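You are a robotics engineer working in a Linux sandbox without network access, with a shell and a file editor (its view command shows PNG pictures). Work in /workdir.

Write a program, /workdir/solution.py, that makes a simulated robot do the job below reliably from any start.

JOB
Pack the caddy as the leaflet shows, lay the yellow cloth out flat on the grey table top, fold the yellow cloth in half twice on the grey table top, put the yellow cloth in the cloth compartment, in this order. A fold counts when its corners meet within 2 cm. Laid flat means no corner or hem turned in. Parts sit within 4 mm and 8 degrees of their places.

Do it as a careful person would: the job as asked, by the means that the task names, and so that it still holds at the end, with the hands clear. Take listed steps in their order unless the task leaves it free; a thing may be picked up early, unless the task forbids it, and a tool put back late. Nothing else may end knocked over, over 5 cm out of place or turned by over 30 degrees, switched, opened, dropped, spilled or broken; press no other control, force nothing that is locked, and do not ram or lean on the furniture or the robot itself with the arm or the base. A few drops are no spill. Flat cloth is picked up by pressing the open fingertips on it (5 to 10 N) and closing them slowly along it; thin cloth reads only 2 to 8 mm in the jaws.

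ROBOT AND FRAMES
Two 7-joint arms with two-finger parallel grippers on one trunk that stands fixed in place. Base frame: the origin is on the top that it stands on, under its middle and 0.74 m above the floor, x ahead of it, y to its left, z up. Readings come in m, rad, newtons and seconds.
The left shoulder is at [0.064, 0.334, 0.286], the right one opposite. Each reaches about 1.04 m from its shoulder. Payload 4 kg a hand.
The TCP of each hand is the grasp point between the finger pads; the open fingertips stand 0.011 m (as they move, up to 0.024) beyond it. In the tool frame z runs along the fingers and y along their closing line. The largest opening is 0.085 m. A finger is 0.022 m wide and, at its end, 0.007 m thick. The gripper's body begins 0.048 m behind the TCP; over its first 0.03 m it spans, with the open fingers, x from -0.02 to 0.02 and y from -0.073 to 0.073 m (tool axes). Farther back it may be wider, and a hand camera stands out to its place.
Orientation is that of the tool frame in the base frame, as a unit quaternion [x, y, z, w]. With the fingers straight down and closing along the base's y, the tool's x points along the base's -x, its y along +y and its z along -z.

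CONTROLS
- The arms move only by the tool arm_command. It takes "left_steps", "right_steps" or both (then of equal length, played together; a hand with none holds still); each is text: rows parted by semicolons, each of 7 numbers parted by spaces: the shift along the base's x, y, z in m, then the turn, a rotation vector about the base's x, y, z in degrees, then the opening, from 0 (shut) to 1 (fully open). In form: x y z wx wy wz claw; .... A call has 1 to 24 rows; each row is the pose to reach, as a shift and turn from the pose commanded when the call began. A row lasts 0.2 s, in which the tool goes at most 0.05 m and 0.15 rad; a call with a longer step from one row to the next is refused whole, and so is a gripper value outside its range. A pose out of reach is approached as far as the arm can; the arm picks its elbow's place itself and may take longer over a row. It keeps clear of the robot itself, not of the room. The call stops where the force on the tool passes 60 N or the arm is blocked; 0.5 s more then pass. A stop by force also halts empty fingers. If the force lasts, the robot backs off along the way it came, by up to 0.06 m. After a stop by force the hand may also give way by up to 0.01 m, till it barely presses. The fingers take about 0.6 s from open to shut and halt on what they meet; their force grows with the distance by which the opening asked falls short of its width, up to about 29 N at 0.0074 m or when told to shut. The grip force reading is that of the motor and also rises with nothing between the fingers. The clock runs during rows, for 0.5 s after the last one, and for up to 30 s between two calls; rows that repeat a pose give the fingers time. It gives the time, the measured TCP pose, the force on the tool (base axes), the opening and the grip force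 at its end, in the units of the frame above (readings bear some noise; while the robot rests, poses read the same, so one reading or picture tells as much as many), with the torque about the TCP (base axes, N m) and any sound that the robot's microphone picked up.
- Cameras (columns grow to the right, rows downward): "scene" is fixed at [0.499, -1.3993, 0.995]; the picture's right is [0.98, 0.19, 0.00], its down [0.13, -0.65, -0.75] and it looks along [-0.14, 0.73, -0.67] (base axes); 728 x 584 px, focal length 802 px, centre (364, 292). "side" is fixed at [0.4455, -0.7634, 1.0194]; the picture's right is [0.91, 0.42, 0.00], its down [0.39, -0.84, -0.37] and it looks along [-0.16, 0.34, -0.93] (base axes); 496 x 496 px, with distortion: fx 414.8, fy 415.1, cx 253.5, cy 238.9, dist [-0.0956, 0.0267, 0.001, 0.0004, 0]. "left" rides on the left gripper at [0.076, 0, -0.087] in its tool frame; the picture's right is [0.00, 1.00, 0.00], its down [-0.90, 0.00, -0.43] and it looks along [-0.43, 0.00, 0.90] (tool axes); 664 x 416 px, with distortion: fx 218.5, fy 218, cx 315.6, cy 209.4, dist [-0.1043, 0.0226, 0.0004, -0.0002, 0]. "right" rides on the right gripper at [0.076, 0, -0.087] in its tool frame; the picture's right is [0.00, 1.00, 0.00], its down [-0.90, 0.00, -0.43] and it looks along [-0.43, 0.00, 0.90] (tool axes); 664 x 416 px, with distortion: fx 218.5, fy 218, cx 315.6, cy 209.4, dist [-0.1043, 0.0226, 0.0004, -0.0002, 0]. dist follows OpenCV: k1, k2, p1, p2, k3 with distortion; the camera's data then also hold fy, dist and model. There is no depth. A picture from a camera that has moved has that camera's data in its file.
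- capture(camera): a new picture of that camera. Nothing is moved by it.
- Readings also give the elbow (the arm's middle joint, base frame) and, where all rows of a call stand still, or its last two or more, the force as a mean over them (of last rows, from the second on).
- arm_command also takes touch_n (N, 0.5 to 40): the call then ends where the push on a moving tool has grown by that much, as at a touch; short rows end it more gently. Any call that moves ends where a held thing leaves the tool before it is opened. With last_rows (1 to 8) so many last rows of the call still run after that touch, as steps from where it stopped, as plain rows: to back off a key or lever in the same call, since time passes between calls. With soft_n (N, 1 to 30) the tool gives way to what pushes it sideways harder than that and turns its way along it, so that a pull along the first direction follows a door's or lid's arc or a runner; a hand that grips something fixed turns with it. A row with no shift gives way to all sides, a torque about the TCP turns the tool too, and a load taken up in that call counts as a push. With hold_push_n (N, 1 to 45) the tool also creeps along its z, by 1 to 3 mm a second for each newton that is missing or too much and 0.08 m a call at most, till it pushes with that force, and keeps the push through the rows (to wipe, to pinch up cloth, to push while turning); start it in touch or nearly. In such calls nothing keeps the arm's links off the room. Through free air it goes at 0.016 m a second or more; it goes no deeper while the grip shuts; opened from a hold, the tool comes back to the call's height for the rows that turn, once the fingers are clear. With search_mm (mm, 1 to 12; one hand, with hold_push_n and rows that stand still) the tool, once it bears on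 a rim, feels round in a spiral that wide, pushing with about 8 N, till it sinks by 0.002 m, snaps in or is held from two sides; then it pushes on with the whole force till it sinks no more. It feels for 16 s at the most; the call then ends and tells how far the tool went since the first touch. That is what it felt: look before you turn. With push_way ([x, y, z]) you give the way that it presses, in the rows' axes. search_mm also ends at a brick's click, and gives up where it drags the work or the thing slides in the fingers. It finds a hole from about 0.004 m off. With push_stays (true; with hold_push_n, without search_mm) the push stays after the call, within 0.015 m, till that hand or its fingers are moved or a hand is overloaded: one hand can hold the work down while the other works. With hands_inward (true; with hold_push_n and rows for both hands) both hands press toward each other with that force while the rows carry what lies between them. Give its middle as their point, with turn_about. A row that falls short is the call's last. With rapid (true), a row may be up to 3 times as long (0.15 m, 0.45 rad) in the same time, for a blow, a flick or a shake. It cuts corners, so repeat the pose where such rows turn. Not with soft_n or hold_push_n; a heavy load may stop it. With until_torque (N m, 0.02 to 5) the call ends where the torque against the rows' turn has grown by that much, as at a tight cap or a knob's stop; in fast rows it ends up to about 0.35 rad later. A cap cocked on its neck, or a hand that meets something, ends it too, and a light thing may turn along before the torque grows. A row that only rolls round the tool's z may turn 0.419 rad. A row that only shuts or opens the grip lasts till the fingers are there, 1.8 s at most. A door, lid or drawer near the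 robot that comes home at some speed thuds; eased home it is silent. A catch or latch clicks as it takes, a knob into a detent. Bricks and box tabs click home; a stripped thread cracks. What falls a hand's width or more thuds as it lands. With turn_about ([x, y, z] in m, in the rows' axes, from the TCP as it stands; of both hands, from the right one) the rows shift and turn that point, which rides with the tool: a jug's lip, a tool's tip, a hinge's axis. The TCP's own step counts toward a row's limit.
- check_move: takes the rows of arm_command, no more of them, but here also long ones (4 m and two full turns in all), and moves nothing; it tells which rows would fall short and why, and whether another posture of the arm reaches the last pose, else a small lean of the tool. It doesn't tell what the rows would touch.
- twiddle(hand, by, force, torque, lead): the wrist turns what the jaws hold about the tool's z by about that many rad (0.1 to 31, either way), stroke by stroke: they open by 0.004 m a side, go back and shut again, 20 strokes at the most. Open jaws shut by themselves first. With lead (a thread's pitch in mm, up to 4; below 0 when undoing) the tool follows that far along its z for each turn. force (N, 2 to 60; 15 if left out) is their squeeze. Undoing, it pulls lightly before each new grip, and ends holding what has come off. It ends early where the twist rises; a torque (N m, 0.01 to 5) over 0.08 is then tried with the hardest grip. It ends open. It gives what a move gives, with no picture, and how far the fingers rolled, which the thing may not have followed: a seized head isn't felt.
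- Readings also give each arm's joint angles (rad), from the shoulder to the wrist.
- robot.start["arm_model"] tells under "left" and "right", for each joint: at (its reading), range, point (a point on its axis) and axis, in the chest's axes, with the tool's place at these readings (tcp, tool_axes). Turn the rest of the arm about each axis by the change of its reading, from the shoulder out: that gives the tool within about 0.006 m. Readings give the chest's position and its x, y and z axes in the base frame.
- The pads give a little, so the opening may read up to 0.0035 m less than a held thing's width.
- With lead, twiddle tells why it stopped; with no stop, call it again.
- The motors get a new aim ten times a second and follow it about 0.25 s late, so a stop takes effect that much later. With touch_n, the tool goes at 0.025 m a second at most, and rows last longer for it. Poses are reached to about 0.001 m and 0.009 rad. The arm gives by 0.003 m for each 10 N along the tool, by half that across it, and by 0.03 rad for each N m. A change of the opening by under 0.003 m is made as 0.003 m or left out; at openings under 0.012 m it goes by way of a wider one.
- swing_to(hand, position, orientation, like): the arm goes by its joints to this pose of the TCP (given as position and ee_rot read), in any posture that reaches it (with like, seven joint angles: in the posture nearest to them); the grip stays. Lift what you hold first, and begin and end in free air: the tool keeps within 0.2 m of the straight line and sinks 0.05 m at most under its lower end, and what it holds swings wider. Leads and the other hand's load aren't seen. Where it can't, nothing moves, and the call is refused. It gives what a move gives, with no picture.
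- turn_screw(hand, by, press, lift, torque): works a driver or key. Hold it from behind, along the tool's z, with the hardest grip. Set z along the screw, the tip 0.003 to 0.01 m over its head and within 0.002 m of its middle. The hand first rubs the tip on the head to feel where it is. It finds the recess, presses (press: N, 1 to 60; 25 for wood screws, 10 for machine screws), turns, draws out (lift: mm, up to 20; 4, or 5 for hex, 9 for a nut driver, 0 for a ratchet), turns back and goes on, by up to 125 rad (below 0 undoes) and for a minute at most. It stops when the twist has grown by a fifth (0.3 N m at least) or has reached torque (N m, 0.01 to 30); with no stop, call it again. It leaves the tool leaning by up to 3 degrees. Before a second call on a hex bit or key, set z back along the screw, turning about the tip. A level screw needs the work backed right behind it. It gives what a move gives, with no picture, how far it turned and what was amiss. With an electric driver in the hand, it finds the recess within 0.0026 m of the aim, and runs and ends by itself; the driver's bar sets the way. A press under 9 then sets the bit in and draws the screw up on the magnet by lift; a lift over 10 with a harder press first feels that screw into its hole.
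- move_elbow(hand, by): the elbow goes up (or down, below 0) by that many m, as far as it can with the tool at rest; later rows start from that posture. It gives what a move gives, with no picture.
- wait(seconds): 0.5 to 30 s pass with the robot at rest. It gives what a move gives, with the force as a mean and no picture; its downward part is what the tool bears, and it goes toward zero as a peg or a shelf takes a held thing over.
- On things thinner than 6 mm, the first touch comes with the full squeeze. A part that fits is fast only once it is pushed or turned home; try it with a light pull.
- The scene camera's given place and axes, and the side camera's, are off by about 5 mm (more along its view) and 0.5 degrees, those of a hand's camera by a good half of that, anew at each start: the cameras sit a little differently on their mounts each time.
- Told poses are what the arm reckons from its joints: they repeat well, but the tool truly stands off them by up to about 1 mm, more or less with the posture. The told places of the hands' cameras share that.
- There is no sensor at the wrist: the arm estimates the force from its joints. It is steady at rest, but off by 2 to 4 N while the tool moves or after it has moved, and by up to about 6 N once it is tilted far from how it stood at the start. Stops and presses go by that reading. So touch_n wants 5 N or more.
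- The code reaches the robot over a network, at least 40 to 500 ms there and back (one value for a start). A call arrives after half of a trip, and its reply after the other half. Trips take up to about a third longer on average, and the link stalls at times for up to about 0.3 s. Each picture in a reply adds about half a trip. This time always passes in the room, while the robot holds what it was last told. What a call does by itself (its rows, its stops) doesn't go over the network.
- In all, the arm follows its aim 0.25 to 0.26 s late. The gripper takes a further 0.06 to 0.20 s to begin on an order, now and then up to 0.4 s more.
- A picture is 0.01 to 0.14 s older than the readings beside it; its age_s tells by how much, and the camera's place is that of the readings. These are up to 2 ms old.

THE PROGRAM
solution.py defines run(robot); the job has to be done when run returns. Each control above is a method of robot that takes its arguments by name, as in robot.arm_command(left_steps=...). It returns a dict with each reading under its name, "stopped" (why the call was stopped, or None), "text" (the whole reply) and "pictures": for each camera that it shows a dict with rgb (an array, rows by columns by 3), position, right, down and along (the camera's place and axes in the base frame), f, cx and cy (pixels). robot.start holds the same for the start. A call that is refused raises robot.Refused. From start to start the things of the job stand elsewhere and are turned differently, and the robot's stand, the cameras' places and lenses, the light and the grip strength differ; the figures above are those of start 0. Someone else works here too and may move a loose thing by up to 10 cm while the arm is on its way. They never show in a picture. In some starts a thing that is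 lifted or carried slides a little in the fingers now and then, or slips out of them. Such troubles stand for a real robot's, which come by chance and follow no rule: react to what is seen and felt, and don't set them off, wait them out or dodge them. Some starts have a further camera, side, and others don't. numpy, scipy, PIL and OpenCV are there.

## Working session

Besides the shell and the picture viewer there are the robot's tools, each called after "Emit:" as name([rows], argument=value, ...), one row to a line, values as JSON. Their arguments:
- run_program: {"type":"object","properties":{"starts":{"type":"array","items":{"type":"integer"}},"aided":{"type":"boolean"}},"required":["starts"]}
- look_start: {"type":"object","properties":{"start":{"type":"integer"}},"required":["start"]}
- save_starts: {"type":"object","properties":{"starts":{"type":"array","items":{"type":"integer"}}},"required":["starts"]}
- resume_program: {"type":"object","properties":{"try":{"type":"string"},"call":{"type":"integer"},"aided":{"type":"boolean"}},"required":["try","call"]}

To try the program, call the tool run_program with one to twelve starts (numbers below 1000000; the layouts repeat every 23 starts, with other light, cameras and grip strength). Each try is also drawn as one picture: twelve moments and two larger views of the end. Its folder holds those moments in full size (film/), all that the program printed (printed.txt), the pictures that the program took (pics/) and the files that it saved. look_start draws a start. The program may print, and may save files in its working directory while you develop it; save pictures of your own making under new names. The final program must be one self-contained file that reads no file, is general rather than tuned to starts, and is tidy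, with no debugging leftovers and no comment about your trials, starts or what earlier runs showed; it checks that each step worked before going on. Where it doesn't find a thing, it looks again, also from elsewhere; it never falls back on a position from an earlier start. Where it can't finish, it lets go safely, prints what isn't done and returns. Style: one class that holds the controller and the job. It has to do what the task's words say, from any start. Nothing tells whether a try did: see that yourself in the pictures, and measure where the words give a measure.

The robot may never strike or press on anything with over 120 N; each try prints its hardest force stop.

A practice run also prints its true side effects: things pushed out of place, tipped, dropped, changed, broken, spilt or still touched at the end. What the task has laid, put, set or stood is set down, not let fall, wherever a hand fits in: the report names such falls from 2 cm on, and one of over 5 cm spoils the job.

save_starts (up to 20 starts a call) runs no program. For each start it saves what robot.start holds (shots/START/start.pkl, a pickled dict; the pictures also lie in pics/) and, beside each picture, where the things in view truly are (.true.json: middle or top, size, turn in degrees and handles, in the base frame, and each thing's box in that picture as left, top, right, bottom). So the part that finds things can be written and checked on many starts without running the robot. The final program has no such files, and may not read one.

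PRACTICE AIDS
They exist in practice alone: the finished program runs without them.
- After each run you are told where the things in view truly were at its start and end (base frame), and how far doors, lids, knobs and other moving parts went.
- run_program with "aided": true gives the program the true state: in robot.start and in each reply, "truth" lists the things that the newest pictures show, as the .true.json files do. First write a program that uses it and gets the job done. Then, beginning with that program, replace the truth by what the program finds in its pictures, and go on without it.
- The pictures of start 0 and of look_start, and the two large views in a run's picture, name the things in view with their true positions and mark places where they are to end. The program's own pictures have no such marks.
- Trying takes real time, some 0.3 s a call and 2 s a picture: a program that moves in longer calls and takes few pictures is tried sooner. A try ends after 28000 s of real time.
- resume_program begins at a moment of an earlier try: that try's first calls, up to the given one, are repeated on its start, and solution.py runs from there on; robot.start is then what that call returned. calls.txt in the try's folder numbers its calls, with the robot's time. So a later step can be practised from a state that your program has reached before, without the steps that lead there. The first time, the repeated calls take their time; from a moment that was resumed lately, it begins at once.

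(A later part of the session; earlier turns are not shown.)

```bash
cd /workdir && cat src/c_control.py src/b_geom.py
```

```text
class Unfinished(Exception):
    """A step of the job could not be done."""


class Job:
    """The robot's controller, its sight, and the steps of the job."""

    def __init__(self, robot):
        self.robot = robot
        self.state = robot.start
        chest = np.array(robot.start["chest position"])
        self.shoulder = {}
        for hand in HANDS:
            points = robot.start["arm_model"][hand]["point"]
            self.shoulder[hand] = chest + [points[0][0], points[0][1], points[1][2]]
        self.opening = {hand: min(robot.start[hand + "_width"], OPEN) for hand in HANDS}
        self.mount = {hand: np.zeros(6) for hand in HANDS}
        self.leaflet = None
        self.caddy = None
        self.parts = {}
        self.packed = []
        self.fallen = {}
        self.held = None
        self.cloth = None
        self.released = np.zeros((0, 2))
        self.loose = []     # for each fold, the direction of the side where its hems lie
        self.dice = np.random.default_rng(0)
        self.grey = {}

    # ---- Poses and clearance ----

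    def bearing(self, hand, poses):
        """The direction from the shoulder to the wrist."""
        poses = np.asarray(poses)
        wrist = poses[..., :2] + HAND_LENGTH * poses[..., 4:6] - self.shoulder[hand][:2]
        return np.arctan2(wrist[..., 1], wrist[..., 0])

    def unwound(self, hand, poses):
        """The same poses with whole turns added, so that the first lies in the wrist's range."""
        poses = np.array(poses, float)
        first = poses.reshape(-1, 7)[0]
        poses[..., 3] -= 2 * np.pi * np.floor((first[3] - self.bearing(hand, first)) / (2 * np.pi))
        return poses

    def pose(self, hand):
        turn = Rotation.from_quat(self.state[hand + "_ee_rot"])
        back = -turn.apply([0, 0, 1])
        lean = unit(back[:2]) * np.arctan2(np.hypot(back[0], back[1]), back[2])
        ahead = (Rotation.from_rotvec([lean[1], -lean[0], 0]) * turn).apply([-1, 0, 0])
        return self.unwound(
            hand, [*self.state[hand + "_position"], angle_of(ahead), *lean, self.opening[hand]])

    def elbows(self, hand, wrists):
        """Where the elbow is at its highest for each place of the wrist."""
        shoulder = self.shoulder[hand]
        span = np.linalg.norm(wrists - shoulder, axis=-1, keepdims=True)
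        along = (wrists - shoulder) / span
        outward = UP - along * along[..., 2:]
        outward /= np.linalg.norm(outward, axis=-1, keepdims=True)
        foot = np.minimum((span ** 2 + UPPER_ARM ** 2 - FOREARM ** 2) / (2 * span), UPPER_ARM)
        return shoulder + along * foot + outward * np.sqrt(UPPER_ARM ** 2 - foot ** 2)

    def links(self, hand, angles):
        """Points on the joints' axes and the TCP, and the axes, at joint angles."""
        model = self.robot.start["arm_model"][hand]
        points, axes = np.array([*model["point"], model["tcp"]]), np.array(model["axis"])
        for joint, angle in enumerate(angles - model["at"]):
            turn = Rotation.from_rotvec(axes[joint] * angle).as_matrix().T
            points[joint:] = points[joint] + (points[joint:] - points[joint]) @ turn
            axes[joint:] = axes[joint:] @ turn
        return points, axes

    def elbow_track(self, hand, poses):
        """Where the elbow will be along poses, as the arm follows them with the least motion of its joints."""
        angles, poses = np.array(self.state[hand + "_joint angles"]), np.r_[[self.pose(hand)], poses]
        turns = attitude(poses[1:]) * attitude(poses[:-1]).inv()
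        track = []
        for step in np.c_[np.diff(poses[:, :3], axis=0), turns.as_rotvec()].tolist() + [np.zeros(6)]:
            points, axes = self.links(hand, angles)
            track.append(points[3])
            angles += np.linalg.pinv(np.c_[np.cross(axes, points[7] - points[:7]), axes].T, 0.01) @ step
        return self.state[hand + "_elbow"] + np.array(track[1:]) - track[0]

    def body(self, hand, poses):
        """Balls that cover the hand and the arm, elbow up: centres for each pose, radii, and the arm's span."""
        local = np.repeat(HAND_BALLS[None, :, :3], len(poses), 0)
        local[..., 1] += poses[:, 6:7] * HAND_BALLS[:, 4]
        centres = poses[:, None, :3] + local @ attitude(poses).as_matrix().transpose(0, 2, 1)
        wrist = wrist_of(poses)
        elbow = self.elbows(hand, wrist)
        forearm = [wrist + (elbow - wrist) * share for share in (0.25, 0.5, 0.75, 1)]
        return (np.concatenate([centres, np.stack(forearm, 1)], 1), np.r_[HAND_BALLS[:, 3], 0.05, 0.05, 0.06, 0.08],
                np.linalg.norm(wrist - self.shoulder[hand], axis=1))

    def distance(self, points, skip=()):
        """How far points are from the robot's columns and from what stands on the table."""
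        flat, height = points[..., :2], points[..., 2]

        def upright(gap, top):
            return np.where((gap > 0) & (height > top), np.hypot(gap, height - top),
                            np.maximum(gap, height - top))

        columns = [((0, 0), 0.052, 0.11), ((-0.03, 0), 0.04, 0.6)]
        columns += [(shoulder[:2], 0.05, 0.34) for shoulder in self.shoulder.values()]
        for name, foot, axis in self.parts_over_caddy((name, *stance) for name, stance in self.parts.items()):
            if name not in skip:
                part = PARTS[name]
                ends = foot + np.outer((0, 0.5, 1), axis) * part.height
                top = ends[:, 2].max() + part.radius * np.hypot(*axis[:2])
                columns += [(end[:2], part.radius, top) for end in ends[:1 if abs(axis[2]) > 0.99 else 3]]
        gaps = [upright(np.linalg.norm(flat - middle, axis=-1) - radius, top)
                for middle, radius, top in columns]
        if self.caddy is not None and "caddy" not in skip:
            local = self.in_caddy(flat)
            gap = np.maximum(from_box(np.abs(local) - CADDY_SIZE[:2] / 2),
                             -from_box(np.abs(local - BAY_MIDDLE) - BAY_SIZE / 2))
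            gaps.append(upright(gap, CADDY_SIZE[2]))
        if self.leaflet is not None:
            gaps.append(self.room_distance(points))
        return np.min(gaps, 0)

    def slack(self, hand, poses, skip=()):
        """For each pose the least margin, in m, to obstacles, to the reach and to the wrist's stop."""
        poses = np.atleast_2d(poses)
        centres, radii, span = self.body(hand, poses)
        clear = (self.distance(centres, skip) - radii).min(1)
        floor = (centres[:, 8:, 2] - radii[8:]).min(1)
        twist = np.pi - np.abs(poses[:, 3] - self.bearing(hand, poses) - np.pi)
        return np.min([clear, floor, span - 0.25, 0.73 - span, (twist - 0.3) * 0.15], 0)

    def apart(self, left, right):
        """The gap between the two arms, pose by pose."""
        a, a_radii, _ = self.body("left", np.atleast_2d(left))
        b, b_radii, _ = self.body("right", np.atleast_2d(right))
        gaps = np.linalg.norm(a[:, :, None] - b[:, None], axis=-1) - a_radii[:, None] - b_radii
        return gaps.min((1, 2))

    def margin(self, paths, skip=(), standing=None):
        """The least margin along the paths of one hand or both; a hand with none stands still."""
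        both = {**(standing or {hand: self.pose(hand) for hand in HANDS}), **paths}
        return min(self.apart(both["left"], both["right"]).min(),
                   *(self.slack(hand, path, skip).min() for hand, path in paths.items()))

    # ---- Motion ----

    def between(self, hand, start, goal, shares, swing):
        """Poses on the way to a goal: straight, or swinging round the shoulder."""
        poses = start + np.outer(shares, goal - start)
        if swing:
            a, b = start[:2] - self.shoulder[hand][:2], goal[:2] - self.shoulder[hand][:2]
            radius = np.interp(shares, (0, 1), (np.linalg.norm(a), np.linalg.norm(b)))
            angle = np.interp(shares, (0, 1), (angle_of(a), angle_of(b)))
            poses[:, :2] = self.shoulder[hand][:2] + (radius * heading(angle)).T
        return poses

    def rows(self, waypoints, step=ROW_SHIFT, swing=False, starts=None):
        """Cut the waypoints of one hand or both into rows that begin at the starts, or at the present poses."""
        at = starts or {hand: self.pose(hand) for hand in waypoints}
        paths = {hand: [] for hand in waypoints}
        for goals in zip(*(np.atleast_2d(points) for points in waypoints.values())):
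            goals = dict(zip(waypoints, goals))
            count = 1
            for hand, goal in goals.items():
                poses = self.between(hand, at[hand], goal, np.linspace(0, 1, 9), swing)
                turns = attitude(poses[1:]) * attitude(poses[:-1]).inv()
                count = max(count, 8 * np.linalg.norm(np.diff(poses[:, :3], axis=0), axis=1).max() / step,
                            8 * turns.magnitude().max() / ROW_TURN)
            shares = np.linspace(0, 1, int(np.ceil(count)) + 1)[1:]
            for hand, goal in goals.items():
                paths[hand].append(self.between(hand, at[hand], goal, shares, swing))
            at = goals
        return {hand: np.concatenate(legs) for hand, legs in paths.items()}

    def play(self, paths, **options):
        """Send rows to the arms. Tells whether they ran to their end."""
        done, count = 0, max(len(path) for path in paths.values())
        while done < count:
            chunk = np.array_split(np.arange(done, count), -((done - count) // ROWS_A_CALL))[0]
            if "left" in paths and "hold_push_n" not in options:
                chunk = chunk[:self.keep_elbow_off_wall(np.asarray(paths["left"])[chunk])]
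                if not len(chunk):
                    return False
            done += len(chunk)
            steps = {}
            for hand, path in paths.items():
                poses = np.asarray(path)[chunk]
                turns = attitude(poses) * Rotation.from_quat(self.state[hand + "_ee_rot"]).inv()
                table = np.c_[poses[:, :3] - self.state[hand + "_position"],
                              turns.as_rotvec(degrees=True), np.clip(poses[:, 6] / OPEN, 0, 1)]
                steps[hand + "_steps"] = "; ".join(
                    " ".join(f"{value:.5f}" for value in row) for row in table)
            try:
                self.state = self.robot.arm_command(**steps, **options)
            except self.robot.Refused:
                return False
            self.opening.update({hand: path[chunk[-1]][6] for hand, path in paths.items()})
            if self.state["stopped"]:
                return False
        return True

    def obstructed(self):
        return any(word in str(self.state.get("stopped")) for word in ("limit", "blocked"))

    def keep_elbow_off_wall(self, poses):
        """Raise the left elbow if it is about to swing near the wall. Tells how many poses it may follow."""
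        def clear(gap):
            nearness = np.r_[[self.state["left_elbow"]], self.elbow_track("left", poses)][:, :2] @ heading(WALL[0])
            return np.r_[nearness[1:] < max(WALL[1] - gap, nearness[0] + 0.002), False].argmin()

        if clear(0.09) < min(len(poses), 4):
            self.raise_elbow("left")
        return max(clear(0.09), min(clear(0.062), 2))

    def raise_elbow(self, hand):
        try:
            self.state = self.robot.move_elbow(hand=hand, by=0.2)
        except self.robot.Refused:
            pass

    def untwist(self, hand):
        """Bring an arm that has wound itself up back to its plain posture. The hand must be high and empty."""
        angles, pose = self.state[hand + "_joint angles"], self.pose(hand)
        if abs(angles[2]) < 0.5 or pose[2] < 0.33:
            return
        sense, bearing = (-1 if hand == "left" else 1), self.bearing(hand, pose)
        like = [sense * bearing, 0.1, 0, angles[3], 0, np.pi - 0.1 - angles[3], sense * (pose[3] - bearing - np.pi)]
        try:
            self.state = self.robot.swing_to(hand=hand, position=list(self.state[hand + "_position"]),
                                             orientation=list(self.state[hand + "_ee_rot"]),
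                                             like=[float(angle) for angle in like])
        except self.robot.Refused:
            self.raise_elbow(hand)

    def move(self, waypoints, step=ROW_SHIFT, **options):
        return self.play(self.rows(waypoints, step), **options)

    def rise(self, hands, height):
        """Go straight up till the TCP is at least this high."""
        poses = {hand: self.pose(hand) for hand in hands}
        low = {hand: raised(pose, height - pose[2]) for hand, pose in poses.items()
               if pose[2] < height - 0.003}
        return not low or self.move(low)

    def home(self, hand):
        """A pose beside the robot that leaves the cloth and the other arm free."""
        away = -0.6 if hand == "left" else -0.15
        place = self.shoulder[hand][:2] + 0.29 * heading(away)
        return self.unwound(hand, [*place, 0.36, away + 2.3, 0, 0, self.opening[hand]])

    def ways(self, starts, goals):
        """Waypoints that may take hands from their starts to their goals: plain ones, then ones drawn by lot."""
        def over(height, middle):
            ends = {hand: [raised(pose, max(height - pose[2], 0)) for pose in (starts[hand], goal)]
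                    for hand, goal in goals.items()}
            return {hand: [start, *middle(hand, start, end), end, goals[hand]] for hand, (start, end) in ends.items()}

        def by_lot(hand, start, end):
            shares = np.sort(np.clip(self.dice.uniform(-0.5, 1.5, 2), 0, 1))
            spread = self.dice.random() * np.array([0.15, 0.15, 0, 0, 0.15, 0.15, 0])
            return start + np.outer(shares, end - start) + self.dice.normal(0, spread, (2, 7))

        for height, first in itertools.product((0, 0.2, 0.28, 0.36), (None, *goals) if len(goals) == 2 else [None]):
            yield over(height, lambda hand, start, end: [end if hand == first else start] if first else []), True
        for count in range(300):
            yield over(self.dice.uniform(0.1, 0.4), by_lot), count % 3 == 0

    def route(self, starts, goals):
        """Rows through free air that take hands from their starts to their goals; None if no way is clear."""
        def margin(poses):
            return self.margin({hand: poses[hand] for hand in goals}, standing=starts)

        if margin(goals) < -0.003:
            return None
        needed = min(0.02, margin(starts), margin(goals)) - 0.003
        best = -np.inf, None
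        for count, (waypoints, swing) in enumerate(self.ways(starts, goals)):
            paths = self.rows(waypoints, swing=swing, starts=starts)
            best = max(best, (margin(paths), paths), key=lambda way: way[0])
            if best[0] >= (needed if count < 60 else min(needed, 0.003)):
                break
        return best[1] if best[0] >= min(needed, 0) - 0.003 else None

    def travel(self, goals, detour=True):
        """Take hands through free air to their goals, by way of their homes if need be."""
        goals = {hand: self.unwound(hand, goal) for hand, goal in goals.items()}
        for _ in range(2):
            paths = self.route({hand: self.pose(hand) for hand in HANDS}, goals)
            if paths is None:
                break
            played = self.play(paths)
            for hand in goals:
                if hand == "left" or self.held is None:
                    self.untwist(hand)
            if played and all(np.linalg.norm(self.pose(hand)[:3] - goal[:3]) < 0.01 for hand, goal in goals.items()):
                return True
            if self.held is not None and not self.holds():
                return False
        return detour and self.go_home() and self.travel(goals, False)

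    def go_home(self):
        return any(all(self.travel({hand: self.home(hand) for hand in hands}, False) for hands in order)
                   for order in ([HANDS], [["right"], ["left"]], [["left"], ["right"]]))

    def width(self, hand):
        return self.state[hand + "_width"]


def unit(vector):
    return np.asarray(vector, float) / max(np.linalg.norm(vector), 1e-9)


def heading(angle):
    return np.array([np.cos(angle), np.sin(angle)])


def angle_of(vector):
    return np.arctan2(vector[1], vector[0])


def across(vector):
    return np.array([-vector[1], vector[0]])


def raised(pose, height):
    return pose + np.array([0, 0, height, 0, 0, 0, 0])


def from_above(poses):
    """Poses with one more at each end, at which the hand hovers over them."""
    poses = np.concatenate([poses[:1], poses, poses[-1:]])
    poses[[0, -1], ..., 2] = np.maximum(poses[[0, -1], ..., 2], HOVER)
    return poses


def leaned(pose, lean):
    """A pose leaned a little more, about its fingertips."""
    return pose + np.r_[TIP * lean, 0, 0, lean, 0]


def attitude(poses):
    """The tool's rotation at one pose or many."""
    yaw, lean_x, lean_y = np.moveaxis(np.asarray(poses)[..., 3:6], -1, 0)
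    zero = np.zeros_like(yaw)
    lean = Rotation.from_rotvec(np.stack([-lean_y, lean_x, zero], -1))
    return lean * Rotation.from_quat(np.stack([-np.sin(yaw / 2), np.cos(yaw / 2), zero, zero], -1))


def tip_reach(opening):
    """How far the fingertips stand beyond the TCP; they swing on links as they open."""
    link = 0.0571
    return TIP - link * (1 - np.sqrt(1 - (opening / 2 / link - 0.094) ** 2))


def tip_pose(point, yaw, lean=(0, 0), opening=0.0):
    """The pose that puts the lowest edge of the fingertips at a point's height, over it."""
    pose = np.array([*point, yaw, *lean, opening], float)
    turn = attitude(pose).as_matrix()
    pose[:3] -= turn[:, 2] * tip_reach(opening)
    pose[2] += abs(turn[2, 0]) * FINGER_WIDTH / 2 + abs(turn[2, 1]) * opening / 2
    return pose


def tip_of(pose):
    return pose[:3] + attitude(pose).apply([0, 0, tip_reach(pose[6])])


def wrist_of(poses):
    return poses[..., :3] - attitude(poses).apply([0, 0, HAND_LENGTH])


def level(points, height):
    """Points on the table, set at a height."""
    points = np.asarray(points, float)
    return np.concatenate([points, np.full((*points.shape[:-1], 1), height)], -1)


def circle(count):
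    return heading(np.linspace(0, 2 * np.pi, count, endpoint=False)).T


def placed(frame, points):
    """Points given in a frame (x, y, yaw), on the table."""
    axis = heading(frame[2])
    return frame[:2] + np.asarray(points) @ np.array([axis, across(axis)])


def moved(points, shift):
    """Points shifted by x and y and turned about their middle."""
    return placed(np.r_[points.mean(0), 0] + shift, points - points.mean(0))


def from_box(beyond):
    """The signed distance from a box, given how far a point is beyond each pair of its sides."""
    return np.linalg.norm(np.maximum(beyond, 0), axis=-1) + np.minimum(beyond.max(-1), 0)


def evenly(loop, spacing):
    """Evenly spaced points round a closed line, anticlockwise."""
    loop = np.r_[loop, loop[:1]][::1 if cv2.contourArea(loop.astype(np.float32), True) > 0 else -1]
    way = np.r_[0, np.cumsum(np.linalg.norm(np.diff(loop, axis=0), axis=1))]
    return np.stack([np.interp(np.arange(0, way[-1], spacing), way, values) for values in loop.T], 1)


def area_of(outline):
    return cv2.contourArea(outline.astype(np.float32))


def middle_of(outline):
    moments = cv2.moments(1000 * outline.astype(np.float32))
    return np.array([moments["m10"], moments["m01"]]) / moments["m00"] / 1000


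def corners_of(outline):
    """The corners that point out of an outline with points 2 mm apart."""
    def angle(ahead, behind):
        return (angle_of(behind) - angle_of(ahead)) % (2 * np.pi)

    angles = angle((np.roll(outline, -12, 0) - outline).T, (np.roll(outline, 12, 0) - outline).T)
    corners = []
    for index in np.flatnonzero((angles == ndimage.minimum_filter1d(angles, 21, mode="wrap")) & (angles < 2.4)):
        edges, lengths = [], []
        for way in (1, -1):
            leg = outline[(index + way * np.arange(3, 220)) % len(outline)]
            edges.append(unit(leg[22] - leg[0]))
            count = 5
            while count < len(leg) and np.abs(
                    (leg[:count] - leg[0]) @ across(unit(leg[count] - leg[0]))).max() < 0.008:
                count += 2
            lengths.append(np.linalg.norm(leg[count - 2] - outline[index]))
        corners.append(Corner(outline[index], np.array(edges), np.array(lengths), angle(*edges)))
    return corners


def frame_of(outline):
    """The four points, anticlockwise, in which the straight parts of a nearly rectangular outline's sides meet."""
    frame = cv2.boxPoints(cv2.minAreaRect(1000 * outline.astype(np.float32))) / 1000.0
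    frame = frame[::1 if cv2.contourArea(frame, True) > 0 else -1].astype(float)
    for band in (0.02, 0.008, 0.005):
        normals, offsets = [], []
        for start, end in zip(frame, np.roll(frame, -1, 0)):
            way = unit(end - start)
            along, aside = (outline - start) @ way, (outline - start) @ across(way)
            near = (np.abs(aside) < band) & (along > 0.015) & ((end - outline) @ way > 0.015)
            slope, shift = np.polyfit(along[near], aside[near], 1) if near.sum() > 20 else (0, 0)
            normals.append(across(way) - slope * way)
            offsets.append(shift + start @ normals[-1])
        frame = np.array([np.linalg.solve([normals[k - 1], normals[k]], [offsets[k - 1], offsets[k]]) for k in range(4)])
    return frame


def square_near(frame):
    """The corners of a square of the cloth's size that lie nearest to a frame's."""
    middle, quarters = frame.mean(0), np.arange(4) * np.pi / 2
    yaw = angle_of(heading(angle_of((frame - middle).T) - quarters).sum(1))
    return middle + heading(yaw + quarters).T * SEEN_SIDE / np.sqrt(2)


def sides_of(frame):
    return np.linalg.norm(np.roll(frame, -1, 0) - frame, axis=1)


def nearest(outline, point):
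    return outline[np.linalg.norm(outline - point, axis=1).argmin()]


def climb(score, start, steps, halvings):
    """Pattern search for the parameters with the highest score, and that score."""
    best, value = np.array(start, float), score(np.array(start, float))
    moves = np.concatenate([np.diag(steps), -np.diag(steps)])
    for _ in range(halvings):
        for _ in range(12):
            before = value
            for move in moves:
                trial = score(best + move)
                if trial > value:
                    best, value = best + move, trial
            if value == before:
                break
        moves /= 2
    return best, value
```

```bash
cd /workdir && cat src/d_sight.py && cat lab2.py && cat full.py
```

```text
    # ---- Cameras ----

    def look(self, camera="right"):
        return self.view_of(self.robot.capture(camera=camera)["pictures"][camera], camera)

    def view_of(self, picture, camera):
        """A picture with its camera's data as arrays."""
        view = {"rgb": np.asarray(picture["rgb"]), "camera": camera, "evidence": {},
                "origin": np.array(picture["position"], float),
                "axes": Rotation.from_matrix(
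                    np.array([picture[key] for key in ("right", "down", "along")]).T).as_matrix(),
                "focal": np.array([picture["f"], picture.get("fy", picture["f"])]),
                "centre": np.array([picture["cx"], picture["cy"]]),
                "lens": np.array(picture.get("dist", [0] * 5), float)}
        view["free"] = self.past_fingers(view, camera)
        if camera not in self.grey:
            self.grey[camera] = self.table_grey(view)
        smooth = cv2.GaussianBlur(view["rgb"].astype(np.float32), (0, 0), 0.7)
        view["hsv"] = cv2.cvtColor(smooth / self.grey[camera], cv2.COLOR_RGB2HSV)
        return view

    def past_fingers(self, view, hand):
        """The pixels of a hand's picture that its own gripper leaves free."""
        half, reach = self.width(hand) / 2, tip_reach(self.width(hand))
        sections = [(0.012, half - 0.001, half + 0.009, reach + 0.001),
                    (0.013, half - 0.001, half + 0.016, reach - 0.04),
                    (0.021, half * 0.6 - 0.008, half * 0.7 + 0.036, -0.045),
                    (0.032, -0.001, 0.075, -0.075)]
        turn = Rotation.from_quat(self.state[hand + "_ee_rot"])
        free = np.ones(view["rgb"].shape[:2], np.uint8)
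        for side, pair in itertools.product((1, -1), zip(sections, sections[1:])):
            corners = [(sign * x, side * y, z) for x, *ys, z in pair for y in ys for sign in (1, -1)]
            pixels = self.project(view, self.state[hand + "_position"] + turn.apply(corners))
            cv2.fillConvexPoly(free, cv2.convexHull(pixels.astype(np.int32)), 0)
        free[int(0.83 * len(free)):] = 0
        return cv2.erode(free, np.ones((5, 5), np.uint8)).astype(np.float32)

    def table_grey(self, view):
        """The colour that the grey table has in a picture taken from above it."""
        height, width = view["free"].shape
        middle = view["rgb"][height // 8:height // 2, width // 5:-width // 5].reshape(-1, 3).astype(np.float32)
        return np.median(middle[np.ptp(middle, axis=1) < 0.25 * middle.max(1)], 0)

    def evidence(self, view, colour):
        """For each pixel, from -1 to 1, how well it shows a colour; 0 where the gripper hides it."""
        if colour not in view["evidence"]:
            hue, saturation, value = cv2.split(view["hsv"])
            if colour == "dark":
                lead = np.minimum((0.6 - value) * 6, (0.4 - saturation) * 10)
            elif colour == "white":     # in its own shade, white is as grey as the table
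                lead = np.minimum(np.maximum((value - 1.15) * 5, np.minimum((value - 0.7) * 4, 0) - 0.15),
                                  (0.25 - saturation) * 10)
            elif colour == "foam":
                lead = np.minimum(np.minimum(0.72 - value, value - 0.3), 0.2 - saturation) * 12
            else:
                wanted, tolerance, usual = COLOURS[colour]
                off = (hue - wanted + 180) % 360 - 180
                if wanted < 60:     # glare that fills the red channel turns warm colours yellower
                    off = np.where(view["rgb"][..., 0] > 245, off - np.clip(off, 0, 8), off)
                off = np.abs(off)
                lead = np.minimum((saturation / usual - 0.5) * 4, (1 - off / tolerance) * 4)
                lead = np.minimum(lead, (value - 0.2) * 10)
            if colour == "glass":               # the lens may mirror a lamp
                lead = np.maximum(lead, np.minimum((value - 1.1) * 4, 0.2))
            if colour in ("green", "teal"):     # close the white lettering on the labels
                lead = cv2.morphologyEx(lead, cv2.MORPH_CLOSE, np.ones((7, 7), np.uint8))
            view["evidence"][colour] = np.clip(lead, -1, 1).astype(np.float32) * view["free"]
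        return view["evidence"][colour]

    def eye(self, view):
        """Where a view was taken from, corrected for how the camera sits on its mount."""
        mount = self.mount.get(view["camera"], np.zeros(6))
        return (view["origin"] + view["axes"] @ mount[:3],
                view["axes"] @ Rotation.from_rotvec(mount[3:]).as_matrix())

    def project(self, view, points):
        origin, axes = self.eye(view)
        local = (np.asarray(points, float) - origin) @ axes
        depth = np.maximum(local[..., 2], 1e-6)
        x, y = np.clip(local[..., 0] / depth, -3, 3), np.clip(local[..., 1] / depth, -3, 3)
        k1, k2, p1, p2, k3 = view["lens"]
        r2 = x * x + y * y
        gain = 1 + r2 * (k1 + r2 * (k2 + r2 * k3))
        bent = np.stack([x * gain + 2 * p1 * x * y + p2 * (r2 + 2 * x * x),
                         y * gain + p1 * (r2 + 2 * y * y) + 2 * p2 * x * y], -1)
        return bent * view["focal"] + view["centre"]

    def cast(self, view, pixels, height):
        """Where the rays through pixels meet a level plane."""
        origin, axes = self.eye(view)
        bent = (np.asarray(pixels, float).reshape(-1, 1, 2) - view["centre"]) / view["focal"]
        flat = cv2.undistortPointsIter(bent, np.eye(3), view["lens"], None, None,
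                                       (cv2.TERM_CRITERIA_COUNT, 25, 0))[:, 0]
        rays = np.c_[flat, np.ones(len(flat))] @ axes.T
        return origin[:2] + rays[:, :2] * (height - origin[2]) / np.minimum(rays[:, 2:], -1e-3)

    def sample(self, view, image, points):
        """An image's values where a grid of points falls in it; zero outside."""
        pixels = self.project(view, points).astype(np.float32)
        return cv2.remap(image, pixels[..., 0], pixels[..., 1], cv2.INTER_LINEAR)

    def viewpoint(self, hand, target, height, yaw):
        """The pose from which a hand's camera has a spot on the table in the clear part of its picture."""
        place = np.asarray(target) + heading(yaw) * (0.076 - 0.14 * (height + 0.087))
        return self.unwound(hand, [*place, height, yaw, 0, 0, 0 if self.held else OPEN])
"""experiments on folds, unfolding and carrying; no packing"""
from full import *
def g(C): return np.linalg.norm(C[:,None,:2]-C[:,:2],axis=2).max()*1000
class L(D):
    TWICE=False; CAP=880
    def peek(s): s.scene('p'); return s.C()
    def pull_taut(s,o,p):
        n=len(p); r=Dev.pull_taut(s,o,p)
        if r: print(f"{'X' if np.linalg.norm(p[-1].spot[1]-p[-1].spot[0])>.285 else 'P'}{p[-1].depth*1000:.0f}",end='')
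        return r
    wiping=False
    def spread(s,*a):
        if s.wiping: s.rise(HANDS,HOVER); s.peek(); print(' |',s.offsets(),end='')
        D.spread(s,*a)
    def turn_over(s,plan):
        s.wiping=True; r=D.turn_over(s,plan); s.wiping=False; return r
    def unfold(s,o):
        way=s.loose.pop(); fr=frame_of(o); fr=np.roll(fr,-np.argmax((fr+np.roll(fr,-1,0))@way),0)
        fr[2:]+=unit(fr[2:]-fr[1::-1])*0+np.array([unit(v) for v in fr[2:]-fr[1::-1]])*.135
        plan=s.plan_fold(fr,Hem(.03,.04,.016,s.PEEL[len(s.loose)])); P=plan['paths']; f=plan['forward']
        print(f"\nU{len(s.loose)+1} m{plan['margin']*1000:.0f}",end='')
        if plan['margin']<-.003: return None
        if not s.pinch({h:p[0] for h,p in P.items()},dict.fromkeys(HANDS,f*.02)): print(' no grip',end=''); s.let_go(HANDS,.04); return None
        s.follow(plan,slice(1,3),.02); print(' z',mm([s.peek()[:,2]]),end=''); Dev.turn_over(s,plan); s.cloth=fr.mean(0)[None]
        o,_=s.see_cloth(); print(f' S{s.n-1} {area_of(o)/.285**2:.2f}',mm([sides_of(frame_of(o))]),end='')
        return o if area_of(o)>(.42 if s.loose else .8)*.285**2 else None
    KINDS={'a':(.055,.06,1),'b':(.055,.055,0),'c':(.03,.085,0),'d':(.047,.048,1)}
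    def plan_carry(s,frame,kind,floor):
        d,w,along=s.KINDS[kind]
        middle,bay=frame.mean(0),placed(s.caddy,BAY_MIDDLE); outward=unit(frame[0]-middle); first=frame[0]-d*outward; start=first-along*w/2*outward; plans=[]
        for q in range(4):
            ahead=heading(s.caddy[2]+np.pi/4+q*np.pi/2); turn=(angle_of(ahead)-angle_of(outward)+np.pi)%(2*np.pi)-np.pi
            r=(start-middle)@outward; end=bay+(r-.005)*ahead; hang=r+.1
            keys=[(first,0,floor),(start-.003*outward,0,floor+.025),(start-.23*hang*outward,0,floor+.06),(start-.4*hang*outward,0,.7*hang+floor),(start-.4*hang*outward,0,.22)]
            mid=keys[-1][0]
            keys+=[(mid+(end-hang*ahead-mid)*k,turn*k,.22) for k in np.linspace(0,1,9)[1:]]
            keys+=[(end-b*hang*ahead,turn,CADDY_FLOOR+h*hang+.01) for b,h in((1,1),(.76,.68),(.26,.15),(0,0))]
            worth,margin,paths=s.plan_hands({'right':np.array([[*p,h] for p,_,h in keys])},{'right':angle_of(outward)+along*np.pi/2+np.array([k[1] for k in keys])},{'right':w},upright=2)
            plans.append(dict(worth=worth,margin=margin,paths=paths,frame=frame,forward=ahead,outward=outward))
        return max(plans,key=lambda p:p['worth'])
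    def carry(s,o,kind,floor):
        d,w,along=s.KINDS[kind]; print(f'\n {kind}[{s.robot.n}] {g(s.C()):.0f}',end='')
        pl=lambda fr:s.plan_carry(fr,kind,floor)
        plan=pl(s.from_loose_corner(frame_of(o))[0]) if floor else s.get_ready(o,s.from_loose_corner,pl)
        if plan is None or plan['margin']<-.006: print(' noplan',end=''); return o if floor else None
        path,ahead=plan['paths']['right'],plan['forward']
        ok=s.pinch({'right':path[0]},{'right':-along*w/2*plan['outward']})
        s.follow(plan,slice(1,3),.02); C=s.peek(); s.cap('right','K'); print(f" p{np.hypot(*path[0][4:6]):.1f},{np.hypot(*path[-1][4:6]):.1f} w{s.width('right')*1e4:.0f} z",mm([C[:,2]]),end='')
        s.follow(plan,slice(3,-4),.03); s.follow(plan,slice(-4,None),.02)
        s.cloth=placed(s.caddy,BAY_MIDDLE)[None]; s.loose=[heading(angle_of(ahead)+t) for t in(np.pi/4,-np.pi/4)]
        if kind=='c': s.let_go(['right'],.024)
        else: s.let_go(['right'],w+.006,{'right':along*(w+.006)/2*ahead})
        print(f' -> {g(s.peek()):.0f}',end='')
        K=s.C()[:,:2].mean(0)
        if kind=='c' or s.WIPE:
            p=s.plan_spread(K-.075*ahead,ahead,(.07,.06),CADDY_FLOOR)
            if p: s.spread(*p)
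        o,_=s.see_cloth(); C=s.C(); E=C[:,:2]-placed(s.caddy,BAY_MIDDLE); fr=frame_of(o)
        print(f' -> {g(C):.0f} S{s.n-1} K',mm(np.c_[E@ahead,E@across(ahead),C[:,2]]),'|',mm([sides_of(fr)]),f"in {-1000*from_box(np.abs(s.in_caddy(o)-BAY_MIDDLE)-BAY_SIZE/2).max():.0f}",end='')
        if g(C)>32: return None
        if from_box(np.abs(s.in_caddy(o)-BAY_MIDDLE)-BAY_SIZE/2).max()>-.006:
            turn=(s.caddy[2]-angle_of(fr[1]-fr[0])+np.pi/4)%(np.pi/2)-np.pi/4
            s.slide(fr,np.r_[placed(s.caddy,BAY_MIDDLE)-fr.mean(0),turn],CADDY_FLOOR); o,_=s.see_cloth()
        return o
    def pairs(s):
        C=s.C()[:,:2]; D_=np.linalg.norm(C[:,None]-C,axis=2)+np.eye(4); return D_.min(1).max()*1000
    def pack(s): pass
    def fold_once(s,o):
        n=len(s.loose); r=s.fold(o); return (r if r is not None else s.cloth),len(s.loose)>n
    def put_cloth_away(s):
        k=my_start()//3; redo=0
        while True:
            s.loose=[]; o=s.flatten(); o,done=s.fold_once(o)
            if not done: continue
            if s.pairs()<16:
                o,done=s.fold_once(o)
                if done and g(s.C())<24:
                    for i in range(6):
                        o=s.carry(o,'abcd'[k%4],CADDY_FLOOR*(i>0)); k+=1
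                        if o is None: break
                    print(); continue
            while s.loose and o is not None: o=s.unfold(o)
            print()
def start(robot,**k):
    d=L(robot); vars(d).update(k)
    try: d.run()
    except Exception: traceback.print_exc()
    print(f" end {d.state['time']:.0f}s"); d.dump()
"""the whole job with a compact trace"""
from aid import *
import core
def mm(x): return ' '.join(','.join(str(int(round(v*1000))) for v in np.atleast_1d(r)) for r in x)
class D(Dev):
    n=0; CAP=1150; TWICE=True
    def C(s): return np.array(s.truth['yellow cloth']['own_corners'])
    def scene(s,tag): s.tag=tag; s.robot.capture(camera='scene'); s.tag=''
    def see_cloth(s,*a,**k):
        if s.state['time']>s.CAP: raise Unfinished('time cap')
        s.tag=f'S{s.n}'; o,v=Dev.see_cloth(s,*a,**k); s.shots[-1]['outline']=o; s.tag=''; s.shot=s.shots[-1]; s.n+=1
        if s.flat:
            f=s.flaws(o); print(f" {area_of(o)/.285**2*100:.0f}"+(f"g{f[0].depth*1000:.0f}" if f else ''),end='')
        return o,v
    flat=False
    def pack(s):
        Dev.pack(s); print(f"packed {s.state['time']:.0f}s",[n[:5] for n in s.fallen],end='')
    def flatten(s):
        s.flat=True; o=Dev.flatten(s); s.flat=False; C=s.C()
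        print(f"\nflat[{s.robot.n}] S{s.n-1} sides",mm(sides_of(C[:,:2])),'z',mm(C[:,2]),end=''); return o
    def spread(s,*a):
        if s.flat: print('s',end='')
        Dev.spread(s,*a)
    def slide(s,fr,sh,*a): print('>' if s.flat else f' >{np.degrees(sh[2]):.0f}',end=''); Dev.slide(s,fr,sh,*a)
    def air(s,plan,smooth=True):
        s.shot['grips']=list(plan['grips'].values()); print('F' if not smooth else 'aA'[len(plan['grips'])-1],end=''); Dev.air(s,plan,smooth)
    def lay(s,plan,*a):
        r=Dev.lay(s,plan,*a)
        if not r: print('!',end='')
        return r
    def raise_hem(s,plan):
        s.plan=plan; C=s.C(); s.near=[i for i in range(4) if (C[i,:2]-plan['frame'].mean(0))@plan['forward']<0]; s.C0=C
        print(f"\nf{len(s.loose)+1}[{s.robot.n}]{s.state['time']:.0f}s m{plan['margin']*1000:.0f} p",*[f"{np.hypot(*p[0][4:6]):.1f}" for p in plan['paths'].values()],end='')
        r=Dev.raise_hem(s,plan); print('' if r else ' MISS',end=''); return r
    def left_lying(s,hands,spots):
        s.tag='low'; x=Dev.left_lying(s,hands,spots); s.tag=''; s.shots[-1]['spots']=spots; C=s.C()
        print(f" w{mm([[s.width(h)*10 for h in HANDS]])} lying {x:.2f} z",mm([C[s.near,2]]),end='')
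        return x if not s.USE_TRUTH else float(C[s.near,2].min()<.03)
    USE_TRUTH=True
    def offsets(s):
        C=s.C(); f=s.plan['forward']; far=[i for i in range(4) if i not in s.near]
        if len(s.loose)==1:
            R=[]
            for i in s.near:
                j=min(far,key=lambda j:np.linalg.norm(C[i]-C[j])); e=(C[i]-C[j])[:2]; out=across(f)*np.sign((C[j]-C.mean(0))[:2]@across(f))
                R.append((e@f,e@out,C[i,2]))
            return mm(R)
        E=C[:,:2]-C[far,:2].mean(0); return mm(np.c_[E@f,E@s.loose[0],C[:,2]][far+s.near])+f' max {s.worst():.0f}'
    def worst(s): C=s.C(); return np.linalg.norm(C[:,None,:2]-C[:,:2],axis=2).max()*1000
    def close(s,tag):
        for h in HANDS: s.cap(h,tag)
    def turn_over(s,plan):
        r=Dev.turn_over(s,plan); s.close(f'w{len(s.loose)}a'); print(' |',s.offsets(),'' if r else 'LOST',end='')
        if r and s.TWICE:
            s.spread({h:p[-3] for h,p in plan['paths'].items()},plan['forward'],plan['paths']['left'][-1][6]); s.close(f'w{len(s.loose)}b'); print('|',s.offsets(),end='')
        return r
    def has_size(s,o):
        r=Dev.has_size(s,o); fr=frame_of(o); print(f' | S{s.n-1}',mm([sides_of(fr)]),f'{area_of(o)/area_of(fr):.2f}','ok' if r else 'BAD',end=''); return r
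    def stow(s,o):
        print(f'\nstow[{s.robot.n}]',end=''); r=Dev.stow(s,o); C=s.C()
        print(' K',mm(np.c_[s.in_caddy(C[:,:2])-BAY_MIDDLE,C[:,2]]),f'max {s.worst():.0f}','DONE' if r else 'redo',end=''); return r
def start(robot,**k):
    d=D(robot); vars(d).update(k)
    try: d.run()
    except Exception: traceback.print_exc()
    print(f" end {d.state['time']:.0f}s"); d.dump()
```

```bash
cd /workdir && for d in runs/063_*; do echo "$d: $(grep -a -o 'flat\[[0-9]*\] S[0-9]* sides[ 0-9]*z[ 0-9]*' $d/printed.txt | head -2 | tr '\n' ';') $(grep -a -o 'f1\[[0-9]*\][0-9]*s m-*[0-9]* p[ 0-9.]*' $d/printed.txt | head -2| tr '\n' ';')"; done; cat aid.py; ls runs | tail -40 | tr '\n' ' '; cat solution.py
```

```text
runs/063_start38: flat[207] S15 sides 281 276 279 276 z 1 5 9 9 ; f1[216]557s m20 p 0.0 0.1 ;
runs/063_start39: flat[223] S13 sides 280 282 282 270 z 1 7 1 8 ; f1[232]539s m15 p 0.0 0.0 ;
runs/063_start40:  
runs/063_start41: flat[102] S4 sides 280 281 280 277 z 9 4 4 1 ;flat[150] S9 sides 274 283 279 284 z 8 4 2 3 ; f1[113]278s m15 p 0.0 0.1 ;f1[159]378s m22 p 0.0 0.1 ;
runs/063_start42: flat[293] S21 sides 273 272 285 276 z 1 1 1 1 ;flat[375] S27 sides 276 274 275 276 z 1 1 2 8 ; f1[302]739s m11 p 0.0 0.0 ;
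runs/063_start43: flat[107] S7 sides 280 279 286 278 z 2 7 1 4 ; f1[116]264s m14 p 0.0 0.0 ;
runs/063_start44: flat[208] S14 sides 282 277 277 282 z 1 14 1 1;flat[267] S18 sides 279 281 280 280 z 1 9 4 1; f1[208]504s m12 p 0.0 0.0 ;f1[267]611s m8 p 0.0 0.0 ;
runs/063_start45: flat[130] S7 sides 275 279 282 278 z 1 1 4 1 ;flat[260] S16 sides 279 273 281 272 z 14 1 10 4 ; f1[139]320s m-0 p 0.0 0.1 ;f1[280]652s m13 p 0.2 0.0 ;
runs/063_start46: flat[167] S11 sides 280 283 282 279 z 5 2 3 2 ; f1[176]435s m22 p 0.0 0.0 ;
runs/063_start47: flat[83] S5 sides 273 285 284 277 z 7 1 1 1 ;flat[189] S14 sides 280 281 280 272 z 15 1 1 1 ; f1[92]224s m13 p 0.0 0.0 ;f1[198]447s m31 p 0.1 0.0 ;
runs/063_start48: flat[139] S9 sides 284 285 283 281 z 1 3 1 1; f1[139]347s m11 p 0.0 0.1 ;
runs/063_start49: flat[134] S8 sides 278 281 279 282 z 1 3 3 1 ; f1[145]380s m15 p 0.0 0.0 ;
"""dev subclass: logging, truth"""
import sys, time, pickle, traceback
from core import *
import core
np.set_printoptions(precision=3,suppress=True,linewidth=200)
class Tap:
    def __init__(s,robot,job): s._r=robot; s._j=job; s.start=robot.start; s.Refused=robot.Refused; s.n=0
    def __getattr__(s,k):
        f=getattr(s._r,k)
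        def g(**kw):
            t=time.time(); r=f(**kw); s.n+=1; j=s._j
            if 'truth' in r and k=='capture': j.truth.update({a['name']:a for a in r['truth']})
            if k=='capture':
                c=kw['camera']; j.shots.append(dict(cam=c,tag=j.tag,pic=r['pictures'][c],truth=r.get('truth'),n=s.n,mount=j.mount.get(c,np.zeros(6)).copy(),read={a:b for a,b in j.state.items() if a not in('pictures','truth','arm_model','text')},marks=[]))
                cl={a['name']:a for a in r.get('truth') or []}.get('yellow cloth')
                j.log(f'[{s.n}] cap {len(j.shots)-1} {c} {j.tag}',cl and (cl['own_corners'],cl['lies_open']) or '')
            elif 'left_position' in r:
                for h in HANDS:
                    if h+'_steps' in kw or kw.get('hand')==h:
                        j.log(f"[{s.n}] {k[:5] if k!='arm_command' else ''} t={r['time']:.0f} rt={time.time()-t:.0f} {h[0]} n={kw.get(h+'_steps','').count(';')+1} p={r[h+'_position']} F={r[h+'_wrist_force']} w={r[h+'_width']} g={r[h+'_grip_force']} q={np.round(r[h+'_joint angles'],1).tolist()} ev={(r[h+'_elbow'][0]+r[h+'_elbow'][1])*.707:.2f} {str(r['stopped'] or '')[:100]}")
            return r
        return g
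class Dev(Job):
    def __init__(s,robot):
        s.LOG=open('log.txt','w'); s.shots=[]; s.tag=''; s.truth={a['name']:a for a in robot.start.get('truth') or []}
        st=dict(robot.start)
        if 'arm_model' not in st:
            S=pickle.load(open('/workdir/shots/1/start.pkl','rb')); st['arm_model']=S['arm_model']; st['chest position']=S['chest position']
        t=Tap(robot,s); t.start=st
        Job.__init__(s,t)
        for h in HANDS:
            if st[h+'_grip_force']>8: s.opening[h]=0.0
    def log(s,*a): print(*a,file=s.LOG,flush=True)
    def note(s,*a): s.log('##',*a)
    def cap(s,c,tag): s.tag=tag; v=s.look(c); s.tag=''; return v
    def own(s): return np.array(s.truth['yellow cloth']['own_corners'])[:,:2]
    def dump(s): pickle.dump(s.shots,open('shots.pkl','wb'))
def main(robot,job,cls=Dev):
    d=cls(robot)
    try: job(d)
    except Exception: traceback.print_exc()
    d.dump()
def true_room(d,T):
    l=T['leaflet']; ex=heading(np.radians(l['yaw'])); c=np.array(l['centre'][:2])-ex*.21-across(ex)*.0965
    d.leaflet=np.r_[c,np.radians(l['yaw'])]
    cd=T['optics caddy']; d.caddy=np.array([*cd['centre'][:2],np.radians(cd['yaw'])])
def layout(k):
    import json
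    T={}
    for c in('scene','left','right','side'):
        for t in json.load(open(f'/workdir/shots/{k%23}/pics/000_{c}.true.json'))['things']: T[t['name']]=t
    return T
def my_start():
    import os,re
    return int(re.search(r'start(\d+)',os.getcwd()).group(1))
046_start1 047_start1 048_start1 049_start1 050_start1 051_start1 052_start1 053_start1 054_start1 055_start1 056_start1 057_start1 058_start1 059_start1 060_start1 061_start1 062_start26 062_start27 062_start28 062_start29 062_start30 062_start31 062_start32 062_start33 062_start34 062_start35 062_start36 062_start37 063_start38 063_start39 063_start40 063_start41 063_start42 063_start43 063_start44 063_start45 063_start46 063_start47 063_start48 063_start49 import sys; sys.path.insert(0,'/workdir')
from lab2 import *
def run(robot):
    v=my_start()%3
    core.FOLDS=[(Hem(.041,.034,.013,0),Hem(.052,.04,.02,0)),(Hem(.044,.034,.013,0),Hem(.046,.036,.02,0)),(Hem(.038,.03,.013,0),Hem(.033,.043,.021,.06))][v]
    print('V',v,end=' '); start(robot,PEEL=[(-.005,-.022),(0,0),(-.025,-.01)][v],WIPE=my_start()%2)
```

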